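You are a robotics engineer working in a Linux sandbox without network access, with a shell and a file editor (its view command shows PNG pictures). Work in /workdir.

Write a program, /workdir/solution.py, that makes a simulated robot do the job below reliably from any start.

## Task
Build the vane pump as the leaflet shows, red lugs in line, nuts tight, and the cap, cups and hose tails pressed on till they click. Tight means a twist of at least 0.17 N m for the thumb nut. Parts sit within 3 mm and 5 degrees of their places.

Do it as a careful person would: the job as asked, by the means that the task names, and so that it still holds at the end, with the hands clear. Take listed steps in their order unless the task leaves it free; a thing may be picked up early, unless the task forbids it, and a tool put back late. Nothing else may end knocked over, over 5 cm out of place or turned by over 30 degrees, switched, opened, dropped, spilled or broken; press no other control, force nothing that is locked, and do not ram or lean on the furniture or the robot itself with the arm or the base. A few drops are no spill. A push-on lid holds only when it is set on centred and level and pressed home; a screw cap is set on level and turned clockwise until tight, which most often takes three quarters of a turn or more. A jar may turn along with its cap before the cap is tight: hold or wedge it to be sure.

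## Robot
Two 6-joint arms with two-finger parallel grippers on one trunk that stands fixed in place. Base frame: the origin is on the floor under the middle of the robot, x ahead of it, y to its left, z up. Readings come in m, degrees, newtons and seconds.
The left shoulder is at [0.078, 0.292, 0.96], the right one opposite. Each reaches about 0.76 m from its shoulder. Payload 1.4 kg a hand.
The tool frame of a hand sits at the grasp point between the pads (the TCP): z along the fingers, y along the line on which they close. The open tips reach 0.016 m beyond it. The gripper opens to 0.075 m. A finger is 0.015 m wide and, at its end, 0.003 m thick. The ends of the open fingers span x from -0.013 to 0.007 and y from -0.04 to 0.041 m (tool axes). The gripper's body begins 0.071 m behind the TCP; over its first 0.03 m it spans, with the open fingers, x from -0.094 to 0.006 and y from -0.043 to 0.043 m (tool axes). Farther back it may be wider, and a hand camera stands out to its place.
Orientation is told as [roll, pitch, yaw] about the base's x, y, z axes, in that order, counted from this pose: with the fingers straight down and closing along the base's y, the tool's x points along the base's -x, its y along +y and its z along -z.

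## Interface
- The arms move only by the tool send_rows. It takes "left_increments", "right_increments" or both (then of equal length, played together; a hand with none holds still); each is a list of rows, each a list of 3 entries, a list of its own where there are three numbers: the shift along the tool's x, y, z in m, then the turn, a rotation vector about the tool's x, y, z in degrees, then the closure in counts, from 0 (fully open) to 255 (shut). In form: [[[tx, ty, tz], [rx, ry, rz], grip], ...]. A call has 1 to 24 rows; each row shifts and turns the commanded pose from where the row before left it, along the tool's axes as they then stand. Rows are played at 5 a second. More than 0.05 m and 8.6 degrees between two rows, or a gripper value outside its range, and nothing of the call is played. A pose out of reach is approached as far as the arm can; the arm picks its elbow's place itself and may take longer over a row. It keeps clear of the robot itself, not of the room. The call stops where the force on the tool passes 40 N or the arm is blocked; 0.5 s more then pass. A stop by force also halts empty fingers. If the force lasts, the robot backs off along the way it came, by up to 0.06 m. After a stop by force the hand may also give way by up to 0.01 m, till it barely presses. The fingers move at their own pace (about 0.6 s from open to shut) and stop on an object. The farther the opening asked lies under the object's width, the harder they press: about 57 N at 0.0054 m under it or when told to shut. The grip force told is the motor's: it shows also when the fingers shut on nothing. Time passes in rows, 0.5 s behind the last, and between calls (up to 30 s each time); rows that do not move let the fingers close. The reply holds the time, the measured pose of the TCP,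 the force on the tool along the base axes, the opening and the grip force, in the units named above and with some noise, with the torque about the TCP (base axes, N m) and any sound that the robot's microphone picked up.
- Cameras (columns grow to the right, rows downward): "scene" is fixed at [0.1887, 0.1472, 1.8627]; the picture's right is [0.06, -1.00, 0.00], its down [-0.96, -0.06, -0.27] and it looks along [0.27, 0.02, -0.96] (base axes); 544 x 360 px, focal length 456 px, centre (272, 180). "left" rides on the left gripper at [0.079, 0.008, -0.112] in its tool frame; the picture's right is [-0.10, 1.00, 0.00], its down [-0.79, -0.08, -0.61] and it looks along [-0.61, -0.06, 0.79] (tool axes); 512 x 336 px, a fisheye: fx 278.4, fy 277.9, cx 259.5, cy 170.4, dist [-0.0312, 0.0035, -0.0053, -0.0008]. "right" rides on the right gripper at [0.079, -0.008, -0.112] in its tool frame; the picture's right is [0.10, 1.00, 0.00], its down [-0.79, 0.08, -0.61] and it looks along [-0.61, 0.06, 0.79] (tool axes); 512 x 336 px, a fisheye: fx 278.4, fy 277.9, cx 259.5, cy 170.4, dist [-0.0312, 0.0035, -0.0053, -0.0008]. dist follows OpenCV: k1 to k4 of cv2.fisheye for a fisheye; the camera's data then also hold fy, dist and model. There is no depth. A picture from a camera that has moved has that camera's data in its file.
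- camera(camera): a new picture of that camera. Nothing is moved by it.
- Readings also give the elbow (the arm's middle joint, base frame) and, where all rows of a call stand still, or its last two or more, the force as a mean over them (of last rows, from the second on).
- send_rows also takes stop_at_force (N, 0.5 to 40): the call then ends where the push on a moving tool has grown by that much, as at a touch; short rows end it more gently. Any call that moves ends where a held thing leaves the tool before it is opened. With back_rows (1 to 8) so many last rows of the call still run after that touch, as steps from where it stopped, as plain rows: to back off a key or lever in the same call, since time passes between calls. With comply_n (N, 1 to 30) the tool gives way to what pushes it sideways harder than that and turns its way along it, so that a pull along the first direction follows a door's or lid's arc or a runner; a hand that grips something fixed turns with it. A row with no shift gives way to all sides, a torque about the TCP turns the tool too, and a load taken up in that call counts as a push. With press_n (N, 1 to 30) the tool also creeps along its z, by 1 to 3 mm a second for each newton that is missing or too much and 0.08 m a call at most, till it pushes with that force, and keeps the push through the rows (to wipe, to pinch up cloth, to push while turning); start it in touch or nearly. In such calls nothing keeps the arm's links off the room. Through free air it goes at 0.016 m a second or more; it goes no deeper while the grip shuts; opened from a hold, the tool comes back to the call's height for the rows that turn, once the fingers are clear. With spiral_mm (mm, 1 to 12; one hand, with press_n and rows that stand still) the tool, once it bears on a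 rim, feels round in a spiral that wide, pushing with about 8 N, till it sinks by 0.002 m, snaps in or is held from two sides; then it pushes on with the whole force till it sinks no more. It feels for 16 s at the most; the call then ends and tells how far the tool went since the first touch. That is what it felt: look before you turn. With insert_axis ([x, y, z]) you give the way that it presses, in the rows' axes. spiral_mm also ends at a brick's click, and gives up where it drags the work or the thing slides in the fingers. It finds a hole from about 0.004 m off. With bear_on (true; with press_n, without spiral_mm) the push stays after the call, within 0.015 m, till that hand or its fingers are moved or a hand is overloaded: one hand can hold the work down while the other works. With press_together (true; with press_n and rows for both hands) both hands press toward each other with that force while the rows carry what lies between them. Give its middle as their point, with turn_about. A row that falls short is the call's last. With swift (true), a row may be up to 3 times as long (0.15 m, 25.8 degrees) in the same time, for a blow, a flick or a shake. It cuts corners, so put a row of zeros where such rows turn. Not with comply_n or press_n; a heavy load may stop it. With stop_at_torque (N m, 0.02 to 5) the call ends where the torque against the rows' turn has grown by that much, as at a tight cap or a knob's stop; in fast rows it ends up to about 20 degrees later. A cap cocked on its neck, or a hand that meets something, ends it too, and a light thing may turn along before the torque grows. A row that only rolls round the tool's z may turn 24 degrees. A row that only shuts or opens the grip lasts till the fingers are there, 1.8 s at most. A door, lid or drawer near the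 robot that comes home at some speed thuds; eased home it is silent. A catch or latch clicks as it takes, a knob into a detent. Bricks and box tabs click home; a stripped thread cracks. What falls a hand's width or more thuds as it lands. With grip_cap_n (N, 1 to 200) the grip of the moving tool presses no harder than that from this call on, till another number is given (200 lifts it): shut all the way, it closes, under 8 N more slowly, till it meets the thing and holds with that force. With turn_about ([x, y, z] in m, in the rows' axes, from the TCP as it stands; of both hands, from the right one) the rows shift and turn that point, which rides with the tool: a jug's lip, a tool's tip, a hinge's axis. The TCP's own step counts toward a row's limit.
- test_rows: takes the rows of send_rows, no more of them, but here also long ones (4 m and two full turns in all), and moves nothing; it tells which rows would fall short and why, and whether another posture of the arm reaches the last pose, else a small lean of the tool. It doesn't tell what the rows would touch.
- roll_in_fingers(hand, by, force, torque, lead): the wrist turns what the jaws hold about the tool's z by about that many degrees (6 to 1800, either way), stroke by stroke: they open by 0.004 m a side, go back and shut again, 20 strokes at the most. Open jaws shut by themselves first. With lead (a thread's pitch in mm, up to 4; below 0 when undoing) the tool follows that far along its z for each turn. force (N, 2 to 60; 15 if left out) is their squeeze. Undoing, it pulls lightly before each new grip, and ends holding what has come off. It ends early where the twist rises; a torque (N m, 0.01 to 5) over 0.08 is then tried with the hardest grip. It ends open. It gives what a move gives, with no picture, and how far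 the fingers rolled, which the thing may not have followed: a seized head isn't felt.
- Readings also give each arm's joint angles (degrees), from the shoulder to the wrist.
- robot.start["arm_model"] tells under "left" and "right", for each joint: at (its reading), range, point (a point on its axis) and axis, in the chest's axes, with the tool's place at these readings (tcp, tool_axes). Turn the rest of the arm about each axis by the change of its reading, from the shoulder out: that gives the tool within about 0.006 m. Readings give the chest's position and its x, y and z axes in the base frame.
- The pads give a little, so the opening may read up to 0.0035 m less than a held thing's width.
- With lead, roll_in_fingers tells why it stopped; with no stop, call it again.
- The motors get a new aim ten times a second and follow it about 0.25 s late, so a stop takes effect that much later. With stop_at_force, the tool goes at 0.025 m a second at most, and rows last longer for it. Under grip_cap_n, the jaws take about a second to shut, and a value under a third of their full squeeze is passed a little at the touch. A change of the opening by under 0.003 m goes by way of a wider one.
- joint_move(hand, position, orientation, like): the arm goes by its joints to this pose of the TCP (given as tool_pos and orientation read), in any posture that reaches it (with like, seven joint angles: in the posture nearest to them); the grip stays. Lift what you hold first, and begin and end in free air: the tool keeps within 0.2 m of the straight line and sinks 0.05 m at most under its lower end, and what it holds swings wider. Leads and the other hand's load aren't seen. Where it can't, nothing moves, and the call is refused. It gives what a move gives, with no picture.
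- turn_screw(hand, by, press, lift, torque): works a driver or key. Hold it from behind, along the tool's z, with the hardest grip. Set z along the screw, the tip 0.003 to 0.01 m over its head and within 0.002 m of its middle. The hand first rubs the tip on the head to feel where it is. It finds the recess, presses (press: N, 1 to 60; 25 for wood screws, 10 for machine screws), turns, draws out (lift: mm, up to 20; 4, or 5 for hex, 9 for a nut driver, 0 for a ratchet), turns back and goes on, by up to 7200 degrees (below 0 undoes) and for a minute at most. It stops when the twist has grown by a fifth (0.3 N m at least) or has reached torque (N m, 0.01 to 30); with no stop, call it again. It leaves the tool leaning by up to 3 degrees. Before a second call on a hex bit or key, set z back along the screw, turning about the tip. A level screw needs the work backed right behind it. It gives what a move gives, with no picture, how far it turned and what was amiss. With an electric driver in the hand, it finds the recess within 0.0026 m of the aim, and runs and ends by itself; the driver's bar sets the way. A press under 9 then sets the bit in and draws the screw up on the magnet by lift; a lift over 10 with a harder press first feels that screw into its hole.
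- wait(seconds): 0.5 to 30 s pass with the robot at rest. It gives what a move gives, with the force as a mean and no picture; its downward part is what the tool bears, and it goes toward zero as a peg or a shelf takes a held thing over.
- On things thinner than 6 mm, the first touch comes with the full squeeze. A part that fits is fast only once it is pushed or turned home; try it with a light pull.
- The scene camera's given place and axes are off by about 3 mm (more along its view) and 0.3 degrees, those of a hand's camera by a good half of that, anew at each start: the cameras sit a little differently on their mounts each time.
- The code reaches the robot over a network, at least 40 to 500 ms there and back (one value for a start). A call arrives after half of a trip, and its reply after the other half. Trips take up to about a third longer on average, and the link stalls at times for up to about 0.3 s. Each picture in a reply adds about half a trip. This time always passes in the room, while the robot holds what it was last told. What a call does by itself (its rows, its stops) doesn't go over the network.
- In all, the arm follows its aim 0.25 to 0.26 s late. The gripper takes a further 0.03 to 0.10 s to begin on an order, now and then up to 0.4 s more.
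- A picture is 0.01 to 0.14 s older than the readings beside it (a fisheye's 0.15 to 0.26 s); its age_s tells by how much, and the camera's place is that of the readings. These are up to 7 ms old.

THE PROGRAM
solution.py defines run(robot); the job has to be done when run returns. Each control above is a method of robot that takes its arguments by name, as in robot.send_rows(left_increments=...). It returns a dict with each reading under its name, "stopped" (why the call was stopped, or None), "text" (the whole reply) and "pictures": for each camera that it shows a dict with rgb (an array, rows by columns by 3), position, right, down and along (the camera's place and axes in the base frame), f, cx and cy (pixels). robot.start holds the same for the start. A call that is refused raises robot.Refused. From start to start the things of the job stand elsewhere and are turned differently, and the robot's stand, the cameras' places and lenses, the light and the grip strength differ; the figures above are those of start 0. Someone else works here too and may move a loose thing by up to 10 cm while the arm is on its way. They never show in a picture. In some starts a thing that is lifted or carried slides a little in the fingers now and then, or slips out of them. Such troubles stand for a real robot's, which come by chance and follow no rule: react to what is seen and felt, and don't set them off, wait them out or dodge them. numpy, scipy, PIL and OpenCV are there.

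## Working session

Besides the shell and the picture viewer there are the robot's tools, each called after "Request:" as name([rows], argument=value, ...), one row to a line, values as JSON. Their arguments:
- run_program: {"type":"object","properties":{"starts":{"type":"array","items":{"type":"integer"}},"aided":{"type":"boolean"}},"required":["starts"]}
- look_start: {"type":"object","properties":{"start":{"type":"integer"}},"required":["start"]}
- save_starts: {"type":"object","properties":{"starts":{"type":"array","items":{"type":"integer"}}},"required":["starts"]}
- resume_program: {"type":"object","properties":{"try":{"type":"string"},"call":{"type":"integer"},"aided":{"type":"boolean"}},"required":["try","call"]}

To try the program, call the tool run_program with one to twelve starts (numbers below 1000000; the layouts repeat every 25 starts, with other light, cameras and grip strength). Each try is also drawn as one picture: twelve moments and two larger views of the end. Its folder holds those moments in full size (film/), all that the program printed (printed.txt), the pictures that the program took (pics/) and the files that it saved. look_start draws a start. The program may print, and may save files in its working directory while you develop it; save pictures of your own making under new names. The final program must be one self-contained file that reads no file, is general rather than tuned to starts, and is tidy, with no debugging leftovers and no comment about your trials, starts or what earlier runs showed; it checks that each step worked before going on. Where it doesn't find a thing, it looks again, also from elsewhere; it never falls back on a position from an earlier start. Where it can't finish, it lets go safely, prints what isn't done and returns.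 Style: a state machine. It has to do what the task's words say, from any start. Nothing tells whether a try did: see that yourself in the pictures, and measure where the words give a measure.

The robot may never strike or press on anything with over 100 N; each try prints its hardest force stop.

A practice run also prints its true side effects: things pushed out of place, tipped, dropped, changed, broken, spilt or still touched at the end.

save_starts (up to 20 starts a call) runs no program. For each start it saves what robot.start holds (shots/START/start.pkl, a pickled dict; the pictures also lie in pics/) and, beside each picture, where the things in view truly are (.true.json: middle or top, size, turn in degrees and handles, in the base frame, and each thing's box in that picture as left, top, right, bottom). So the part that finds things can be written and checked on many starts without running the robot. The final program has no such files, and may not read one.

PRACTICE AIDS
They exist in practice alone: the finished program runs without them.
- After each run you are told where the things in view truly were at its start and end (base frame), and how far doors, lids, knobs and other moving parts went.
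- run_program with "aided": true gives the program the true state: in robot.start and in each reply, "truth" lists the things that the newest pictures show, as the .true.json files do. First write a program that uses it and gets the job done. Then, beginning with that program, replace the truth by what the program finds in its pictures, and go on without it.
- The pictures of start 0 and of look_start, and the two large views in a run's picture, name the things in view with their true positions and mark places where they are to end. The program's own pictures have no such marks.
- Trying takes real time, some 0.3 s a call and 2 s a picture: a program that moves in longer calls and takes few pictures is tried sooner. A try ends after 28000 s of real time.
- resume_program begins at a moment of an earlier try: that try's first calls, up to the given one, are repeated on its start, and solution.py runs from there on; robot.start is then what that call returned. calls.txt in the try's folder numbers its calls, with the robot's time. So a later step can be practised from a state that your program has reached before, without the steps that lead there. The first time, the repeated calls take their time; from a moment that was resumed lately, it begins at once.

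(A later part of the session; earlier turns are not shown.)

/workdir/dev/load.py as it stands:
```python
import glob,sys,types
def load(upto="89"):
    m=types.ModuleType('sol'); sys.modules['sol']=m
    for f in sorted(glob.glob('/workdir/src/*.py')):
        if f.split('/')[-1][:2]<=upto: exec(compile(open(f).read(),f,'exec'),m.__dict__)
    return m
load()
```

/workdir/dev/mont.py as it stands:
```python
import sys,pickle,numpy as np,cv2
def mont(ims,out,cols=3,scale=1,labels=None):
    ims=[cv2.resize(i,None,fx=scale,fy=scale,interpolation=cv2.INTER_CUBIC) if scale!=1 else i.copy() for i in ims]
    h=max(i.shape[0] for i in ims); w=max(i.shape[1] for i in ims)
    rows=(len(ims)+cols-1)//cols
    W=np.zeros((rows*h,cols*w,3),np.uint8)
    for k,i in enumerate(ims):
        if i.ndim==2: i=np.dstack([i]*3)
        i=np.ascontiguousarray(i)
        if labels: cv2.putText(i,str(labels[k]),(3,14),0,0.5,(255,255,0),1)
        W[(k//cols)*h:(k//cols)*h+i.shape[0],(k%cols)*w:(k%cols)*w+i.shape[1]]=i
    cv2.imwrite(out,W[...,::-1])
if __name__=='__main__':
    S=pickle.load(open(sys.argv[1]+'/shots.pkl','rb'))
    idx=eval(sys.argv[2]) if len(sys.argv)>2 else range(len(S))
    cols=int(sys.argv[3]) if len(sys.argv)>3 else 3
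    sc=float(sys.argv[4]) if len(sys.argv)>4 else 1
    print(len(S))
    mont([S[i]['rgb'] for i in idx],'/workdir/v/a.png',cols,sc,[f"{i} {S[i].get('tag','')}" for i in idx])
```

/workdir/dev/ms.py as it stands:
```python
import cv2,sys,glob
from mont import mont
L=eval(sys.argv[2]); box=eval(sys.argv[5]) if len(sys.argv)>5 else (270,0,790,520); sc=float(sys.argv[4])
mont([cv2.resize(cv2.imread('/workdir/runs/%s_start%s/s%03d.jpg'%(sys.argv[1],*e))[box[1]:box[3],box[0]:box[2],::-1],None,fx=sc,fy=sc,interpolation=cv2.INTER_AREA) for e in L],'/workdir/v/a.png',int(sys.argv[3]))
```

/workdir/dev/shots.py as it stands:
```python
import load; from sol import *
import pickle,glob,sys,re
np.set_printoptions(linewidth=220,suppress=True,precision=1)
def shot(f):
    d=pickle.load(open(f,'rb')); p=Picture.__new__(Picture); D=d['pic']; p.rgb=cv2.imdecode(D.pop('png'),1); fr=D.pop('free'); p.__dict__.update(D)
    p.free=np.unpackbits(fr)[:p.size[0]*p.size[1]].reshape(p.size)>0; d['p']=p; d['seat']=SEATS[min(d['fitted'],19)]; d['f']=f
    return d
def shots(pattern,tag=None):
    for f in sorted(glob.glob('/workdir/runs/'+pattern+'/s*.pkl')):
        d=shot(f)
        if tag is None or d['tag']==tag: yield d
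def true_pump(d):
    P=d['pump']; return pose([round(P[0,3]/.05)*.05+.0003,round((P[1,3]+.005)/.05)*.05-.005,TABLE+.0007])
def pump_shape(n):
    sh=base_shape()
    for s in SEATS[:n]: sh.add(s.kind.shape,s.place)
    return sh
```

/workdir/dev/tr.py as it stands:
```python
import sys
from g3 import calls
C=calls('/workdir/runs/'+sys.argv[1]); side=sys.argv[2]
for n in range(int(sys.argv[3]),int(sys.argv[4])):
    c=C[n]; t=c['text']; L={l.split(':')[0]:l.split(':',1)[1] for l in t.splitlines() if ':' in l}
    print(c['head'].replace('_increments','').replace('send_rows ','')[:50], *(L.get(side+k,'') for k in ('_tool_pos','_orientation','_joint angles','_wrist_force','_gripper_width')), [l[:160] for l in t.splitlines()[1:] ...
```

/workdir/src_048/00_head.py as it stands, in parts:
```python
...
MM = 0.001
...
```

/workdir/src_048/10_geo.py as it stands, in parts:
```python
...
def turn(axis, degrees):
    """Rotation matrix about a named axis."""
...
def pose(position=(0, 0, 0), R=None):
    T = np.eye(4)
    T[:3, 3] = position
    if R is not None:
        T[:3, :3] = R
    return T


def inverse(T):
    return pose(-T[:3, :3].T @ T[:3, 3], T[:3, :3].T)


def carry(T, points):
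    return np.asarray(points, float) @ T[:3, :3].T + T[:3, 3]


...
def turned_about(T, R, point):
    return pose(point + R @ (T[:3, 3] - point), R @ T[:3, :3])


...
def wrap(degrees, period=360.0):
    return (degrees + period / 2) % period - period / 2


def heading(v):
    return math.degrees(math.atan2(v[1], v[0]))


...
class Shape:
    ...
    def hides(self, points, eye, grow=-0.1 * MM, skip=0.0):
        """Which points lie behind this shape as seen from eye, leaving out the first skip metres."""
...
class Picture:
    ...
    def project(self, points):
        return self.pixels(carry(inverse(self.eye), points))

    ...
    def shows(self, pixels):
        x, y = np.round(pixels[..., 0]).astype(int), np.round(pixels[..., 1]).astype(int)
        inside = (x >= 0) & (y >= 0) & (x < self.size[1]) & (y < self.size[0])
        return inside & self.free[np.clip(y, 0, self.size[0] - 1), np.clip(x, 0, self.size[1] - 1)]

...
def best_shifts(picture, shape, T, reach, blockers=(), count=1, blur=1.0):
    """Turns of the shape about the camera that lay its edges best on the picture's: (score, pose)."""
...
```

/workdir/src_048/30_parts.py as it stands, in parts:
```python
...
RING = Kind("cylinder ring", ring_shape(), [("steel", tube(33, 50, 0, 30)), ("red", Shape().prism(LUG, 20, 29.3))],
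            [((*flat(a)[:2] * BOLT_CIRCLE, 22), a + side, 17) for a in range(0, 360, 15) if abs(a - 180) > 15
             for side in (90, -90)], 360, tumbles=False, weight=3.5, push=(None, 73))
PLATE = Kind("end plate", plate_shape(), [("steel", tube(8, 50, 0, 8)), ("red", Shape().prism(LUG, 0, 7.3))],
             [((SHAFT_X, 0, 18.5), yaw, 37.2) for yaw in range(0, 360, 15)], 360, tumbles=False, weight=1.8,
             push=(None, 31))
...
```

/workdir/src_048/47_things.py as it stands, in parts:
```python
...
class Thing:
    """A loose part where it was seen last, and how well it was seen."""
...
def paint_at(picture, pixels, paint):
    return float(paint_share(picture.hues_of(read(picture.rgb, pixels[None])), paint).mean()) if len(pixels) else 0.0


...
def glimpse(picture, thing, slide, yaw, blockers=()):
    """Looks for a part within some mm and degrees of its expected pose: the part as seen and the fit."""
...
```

View /workdir/v/a.png

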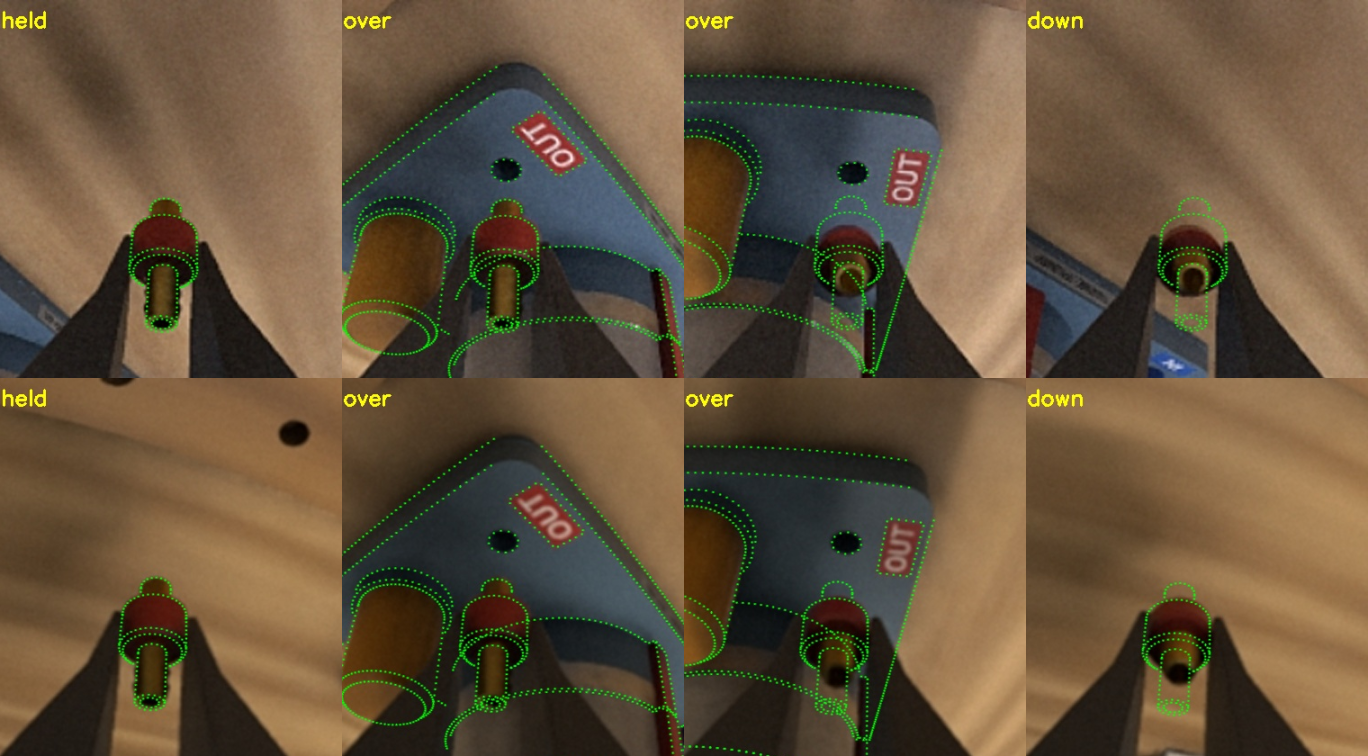

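```bash
cd /workdir
grep -h 'heard' runs/048_*/log.txt | sort | uniq -c; for s in 50 53 56 57 58 62 64 72 66 73; do echo -n "$s: "; grep -B1 -A0 -h '^# CHECK' runs/048_start$s/log.txt | grep stroke | sed 's/.*lag \([-0-9.]*\) tq \([-0-9.]*\).*turned \(.*\)/lag \1 tq \2 n \3;/' | tr '\n' ' '; echo; done; grep -h 'pop' -B6 -A6 runs/048_*/log.txt | cut -c1-140 | head -60
```

```text
      1    >> heard: pop
     42    >> heard: snap
50: lag 2.1 tq 0.31 n 2145; lag 2.8 tq 0.42 n 2133; lag 2.1 tq 0.34 n 2137; 
53: lag 1.7 tq 0.30 n 2108; lag 2.3 tq 0.33 n 2122; lag 3.1 tq 0.49 n 2132; 
56: lag 2.0 tq 0.34 n 1985; lag 2.1 tq 0.35 n 2110; lag 1.9 tq 0.41 n 2125; 
57: lag 2.0 tq 0.37 n 2139; lag 2.7 tq 0.43 n 2133; lag 2.2 tq 0.30 n 2119; 
58: lag 1.8 tq 0.31 n 2115; lag 3.0 tq 0.39 n 2143; lag 2.1 tq 0.34 n 2122; 
62: lag 2.6 tq 0.38 n 2132; lag 1.9 tq 0.31 n 2133; lag 1.8 tq 0.33 n 2150; 
64: lag 2.1 tq 0.32 n 2143; lag 2.6 tq 0.42 n 2131; lag 2.7 tq 0.41 n 2137; 
72: lag 2.3 tq 0.41 n 2151; lag 2.1 tq 0.28 n 2214; lag 2.2 tq 0.35 n 2143; 
66: lag 2.2 tq 0.31 n 2126; lag 1.8 tq 0.33 n 2115; lag 2.5 tq 0.37 n 2124; 
73: lag 2.3 tq 0.37 n 2134; lag 2.9 tq 0.43 n 2151; 
   try (0, 0) [-1.2  0.6 -1.3] [ 0.   0.1 -3.3] [-0.4  2.  -7.1  0.2 -0.4  0.1]
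   sink [ 0.   1.6  2.2  0.1 -0.2  0.6] h 4.1 [-4.3  1.7  5.4]
   sink [-0.3  1.8 -0.6  0.5  0.4  1.2] h 1.3 [-2.8  2.3  5. ]
# PRESS t 1609.0 call 739 cpu 59 rss 198
   >> heard: snap
   press 8 [ 0.8  2.2 -1.2 -0.1  0.1  1.7] [1.4 0.7 2.3] True
   >> heard: pop
# RELEASE t 1612.2 call 741 cpu 59 rss 198
   release [-0.7  1.9  0.7  0.4  0.4  1.4] h 2.5
   >> heard: snap
# CHECK t 1616.4 call 744 cpu 59 rss 198
   pump 0.76/946 [ 0.1 -0.1 -0.1 -1.2 -0.3  1.7]
   heights 0.1:0.57 0.4:0.56 4.5:0.24 7.0:0.22 11.9:0.20 12.3:0.20
```

```bash
cd /workdir/dev; cat > l1.py <<'E'
from shots import *
import time
for d in shots('048_*','hover'):
    kind=d['seat'].kind
    if kind not in (RING,PLATE): continue
    p=d['p']; T=d['poses'][0]; th=Thing(kind,T)
    tr=[t for t in d['truth'] if t['name']==kind.name]
    if not tr or math.dist(tr[0]['centre'],th.middle)>.02: continue
    ty=tr[0]['yaw']+90; y0=heading(T[:,0]); t0=time.time()
    turns=[Thing(kind,turned_about(T,turn('z',a),th.middle)) for a in range(0,360,8)]
    sc=np.array([best_shifts(p,*t.solid,4)[0][0] for t in turns])
    eye=p.eye[:3,3]
    def red(t):
        pts=np.array([[-55.7,y,z] for y in (-3,0,3) for z in np.linspace(1.5,kind.height*0+(27 if kind is RING else 6),4)]+[[x,y,29.3 if kind is RING else 7.3] for y in (-3,0,3) for x in (-54.5,-53,-51.5)])*MM
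        px=p.project(carry(t.pose,pts)); ok=p.shows(px)&~kind.shape.hides(pts,carry(inverse(t.pose),eye),-0.3*MM)
        return paint_at(p,px[ok],'red') if ok.sum()>2 else -1
    r=np.array([red(t) for t in turns]); t1=time.time()-t0
    pk=[k for k in np.argsort(-sc) if sc[k]>=sc[k-1] and sc[k]>=sc[(k+1)%45]][:6]
    out=[]
    for k in pk:
        s,f=glimpse(p,turns[k],2,4)
        out.append('%4.0f e%.2f s%.2f r%.2f'%(wrap(heading(s.pose[:,0])-ty),sc[k],f.support,red(s)))
    print(d['f'][18:],kind.name[:5],'err %4.0f'%wrap(y0-ty),'redmax %.2f@%.0f'%(r.max(),wrap(y0+8*r.argmax()-ty)),' | '.join(out),'%.1f %.1f'%(t1,time.time()-t0))
E
python l1.py
```

```text
start50/s015.pkl cylin err    0 redmax 0.85@0    0 e0.47 s0.92 r0.85 |  120 e0.43 s0.83 r0.00 | -120 e0.42 s0.81 r0.00 |   62 e0.39 s0.81 r-1.00 |   24 e0.38 s0.76 r0.00 |  -45 e0.38 s0.75 r0.00 0.6 0.8
start50/s019.pkl cylin err    0 redmax 0.55@0    0 e0.46 s0.90 r0.55 |  120 e0.44 s0.84 r0.00 | -120 e0.42 s0.82 r0.00 |  179 e0.39 s0.80 r-1.00 |   61 e0.38 s0.79 r0.00 |  151 e0.38 s0.74 r0.00 0.5 0.7
start50/s023.pkl cylin err   -0 redmax 0.62@-0    0 e0.46 s0.88 r0.63 |  120 e0.44 s0.85 r0.00 | -120 e0.42 s0.81 r0.00 |  179 e0.39 s0.78 r-1.00 |   61 e0.38 s0.77 r0.00 | -136 e0.37 s0.73 r0.00 0.5 0.7
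start50/s048.pkl end p err    0 redmax 0.86@0    0 e0.38 s0.76 r0.86 |  120 e0.32 s0.61 r0.00 | -120 e0.30 s0.59 r0.00 |  -47 e0.29 s0.52 r0.00 |   78 e0.29 s0.57 r-1.00 |  -79 e0.28 s0.57 r0.00 0.4 0.7
start51/s016.pkl cylin err    1 redmax 0.46@1    1 e0.48 s0.88 r0.46 |  120 e0.45 s0.83 r0.00 | -120 e0.42 s0.77 r0.00 |   59 e0.39 s0.77 r0.00 |  179 e0.39 s0.77 r0.00 |  145 e0.38 s0.74 r-1.00 0.5 0.7
start53/s015.pkl cylin err    0 redmax 0.68@0    0 e0.41 s0.86 r0.68 |  120 e0.37 s0.81 r0.00 | -120 e0.35 s0.77 r0.00 | -179 e0.33 s0.76 r-1.00 |   61 e0.32 s0.74 r0.00 | -136 e0.32 s0.68 r0.00 0.5 0.7
start53/s048.pkl end p err   -1 redmax 0.65@-1   -1 e0.37 s0.76 r0.65 |  119 e0.30 s0.61 r0.00 | -121 e0.30 s0.61 r0.00 |   49 e0.27 s0.54 r0.00 |  -57 e0.27 s0.54 r0.00 |  151 e0.25 s0.51 r0.00 0.5 0.6
start54/s017.pkl cylin err  180 redmax 0.62@4  179 e0.44 s0.77 r0.00 |  -61 e0.42 s0.75 r0.00 |   60 e0.41 s0.72 r0.00 |    0 e0.41 s0.89 r0.74 | -120 e0.40 s0.84 r0.00 |  -11 e0.39 s0.71 r0.00 0.5 0.7
start54/s021.pkl cylin err  178 redmax 0.00@10   58 e0.44 s0.79 r0.00 |   -0 e0.43 s0.90 r-1.00 |  -62 e0.42 s0.76 r0.00 |  178 e0.42 s0.75 r0.00 |  120 e0.41 s0.83 r0.00 | -120 e0.40 s0.80 r0.00 0.5 0.7
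start54/s028.pkl cylin err  178 redmax 0.49@2  -61 e0.44 s0.78 r0.00 |   -0 e0.42 s0.87 r0.57 | -120 e0.41 s0.84 r0.00 |   59 e0.41 s0.75 r0.00 |  178 e0.40 s0.73 r0.00 |  -35 e0.39 s0.73 r0.00 0.5 0.7
start56/s018.pkl cylin err   -0 redmax 0.68@-0   -0 e0.47 s0.92 r0.68 |  120 e0.42 s0.85 r0.00 | -120 e0.41 s0.82 r0.00 |  179 e0.38 s0.81 r-1.00 |   61 e0.38 s0.77 r0.00 |  152 e0.37 s0.73 r0.00 0.6 0.9
start56/s043.pkl end p err   -0 redmax 0.55@-0   -0 e0.41 s0.78 r0.54 |  120 e0.33 s0.62 r0.00 | -120 e0.33 s0.60 r0.00 |   55 e0.30 s0.55 r0.00 |   78 e0.30 s0.54 r0.00 |  -86 e0.29 s0.53 r0.00 0.6 0.8
start57/s016.pkl cylin err    0 redmax 0.47@0    0 e0.47 s0.89 r0.47 |  120 e0.43 s0.82 r0.00 | -120 e0.42 s0.81 r0.00 |   59 e0.40 s0.79 r0.00 |  179 e0.39 s0.77 r0.00 |  -61 e0.38 s0.77 r0.00 0.6 0.9
start57/s020.pkl cylin err    0 redmax 0.66@0    0 e0.46 s0.87 r0.66 |  120 e0.44 s0.82 r0.00 | -120 e0.41 s0.79 r0.00 |   59 e0.40 s0.77 r0.00 |  179 e0.37 s0.74 r0.00 |  147 e0.37 s0.71 r0.00 0.6 1.0
start57/s045.pkl end p err   -0 redmax 0.85@-0   -0 e0.40 s0.84 r0.84 |  120 e0.31 s0.58 r0.00 | -120 e0.31 s0.57 r0.00 |  -49 e0.29 s0.56 r-1.00 |  158 e0.26 s0.49 r0.00 | -177 e0.26 s0.48 r-1.00 0.6 0.8
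start58/s020.pkl cylin err    1 redmax 0.65@1    1 e0.48 s0.80 r0.64 |  121 e0.45 s0.76 r0.00 | -120 e0.42 s0.71 r0.00 |  180 e0.39 s0.72 r0.00 |   60 e0.39 s0.72 r0.00 |   97 e0.39 s0.70 r0.00 0.6 0.8
start58/s045.pkl end p err -133 redmax 0.59@3    0 e0.34 s0.74 r0.76 |   67 e0.30 s0.54 r0.00 |  -63 e0.29 s0.53 r0.00 | -120 e0.28 s0.59 r0.00 |  120 e0.28 s0.58 r0.00 |  156 e0.27 s0.50 r0.00 0.6 0.8
start58/s052.pkl end p err -120 redmax 0.87@0    0 e0.38 s0.76 r0.86 |  120 e0.32 s0.62 r0.00 | -120 e0.32 s0.62 r0.00 |  -61 e0.30 s0.57 r0.00 |   81 e0.29 s0.58 r0.00 | -176 e0.27 s0.52 r0.00 0.5 0.6
start58/s055.pkl end p err    0 redmax 0.86@0    0 e0.42 s0.73 r0.86 | -120 e0.35 s0.57 r0.00 |  120 e0.35 s0.57 r0.00 |  -26 e0.34 s0.50 r0.00 |  -72 e0.33 s0.55 r0.00 |   58 e0.30 s0.51 r0.00 0.5 0.6
start58/s058.pkl end p err   -0 redmax 0.85@-0   -0 e0.43 s0.75 r0.85 | -120 e0.36 s0.58 r0.00 |  -21 e0.36 s0.55 r0.00 |  120 e0.35 s0.59 r0.00 |  -58 e0.35 s0.55 r0.00 |   89 e0.30 s0.50 r0.00 0.4 0.6
start62/s018.pkl cylin err   -0 redmax 0.69@-0   -0 e0.48 s0.93 r0.69 | -120 e0.45 s0.86 r0.00 |  120 e0.44 s0.83 r0.00 | -179 e0.40 s0.82 r-1.00 |  -61 e0.39 s0.79 r0.00 |  149 e0.39 s0.75 r0.00 0.4 0.5
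start62/s046.pkl end p err   -1 redmax 0.66@-1   -1 e0.43 s0.84 r0.66 | -120 e0.35 s0.66 r0.00 |  120 e0.34 s0.64 r0.00 |  -58 e0.31 s0.62 r0.00 |  -72 e0.31 s0.61 r0.00 |  159 e0.29 s0.58 r0.00 0.3 0.5
start64/s015.pkl cylin err    0 redmax 0.60@0    0 e0.43 s0.87 r0.60 |  120 e0.40 s0.82 r0.00 | -120 e0.38 s0.79 r0.00 |  179 e0.35 s0.78 r-1.00 |   61 e0.35 s0.76 r0.00 | -152 e0.34 s0.71 r0.00 0.5 0.7
start64/s041.pkl end p err    1 redmax 0.75@1    1 e0.40 s0.80 r0.73 |  121 e0.33 s0.64 r0.00 | -119 e0.32 s0.62 r0.00 |  -56 e0.30 s0.56 r0.00 |   81 e0.29 s0.56 r0.00 |   63 e0.29 s0.57 r0.00 0.5 0.7
start66/s015.pkl cylin err    1 redmax 0.44@-7    1 e0.48 s0.89 r0.42 |  121 e0.46 s0.86 r0.00 | -119 e0.41 s0.78 r0.00 |   59 e0.41 s0.80 r0.00 |  179 e0.41 s0.79 r0.00 |  -58 e0.39 s0.77 r0.00 0.5 0.8
start66/s046.pkl end p err    1 redmax 0.57@1    1 e0.38 s0.73 r0.57 | -120 e0.31 s0.58 r0.00 |  120 e0.31 s0.60 r0.00 |  -58 e0.30 s0.55 r-1.00 | -175 e0.27 s0.53 r0.00 | -158 e0.27 s0.50 r0.00 0.5 0.8
start72/s019.pkl cylin err   -0 redmax 0.65@-0   -0 e0.45 s0.91 r0.65 |  119 e0.41 s0.85 r0.00 | -121 e0.39 s0.81 r0.00 |  178 e0.37 s0.80 r-1.00 |   61 e0.36 s0.78 r0.00 |  143 e0.36 s0.73 r0.00 0.5 0.7
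start72/s044.pkl end p err   -0 redmax 0.54@-0   -0 e0.37 s0.75 r0.54 | -120 e0.28 s0.58 r0.00 |  120 e0.28 s0.58 r0.00 |  -37 e0.27 s0.55 r-1.00 | -150 e0.24 s0.51 r0.00 | -169 e0.24 s0.52 r0.00 0.3 0.5
start73/s020.pkl cylin err    0 redmax 0.86@0    0 e0.49 s0.82 r0.86 |  120 e0.47 s0.77 r0.00 | -120 e0.44 s0.72 r0.00 |   58 e0.40 s0.72 r-1.00 |   96 e0.39 s0.68 r0.00 |   33 e0.39 s0.67 r-1.00 0.7 0.9
start73/s045.pkl end p err    0 redmax 0.65@0    0 e0.35 s0.73 r0.65 |  120 e0.29 s0.60 r0.00 | -120 e0.28 s0.59 r0.00 |  -51 e0.26 s0.54 r0.00 |   69 e0.26 s0.53 r0.00 |   96 e0.25 s0.53 r0.00 0.6 0.8
```

```bash
cd /workdir; wc -l src/*.py
```

```text
    20 src/00_head.py
   433 src/10_geo.py
   376 src/20_arm.py
   184 src/30_parts.py
    38 src/35_seats.py
    96 src/40_cal.py
    74 src/45_find.py
   239 src/47_things.py
   277 src/50_plan.py
   329 src/60_hand.py
   376 src/70_job.py
    45 src/90_dbg.py
  2487 total
```

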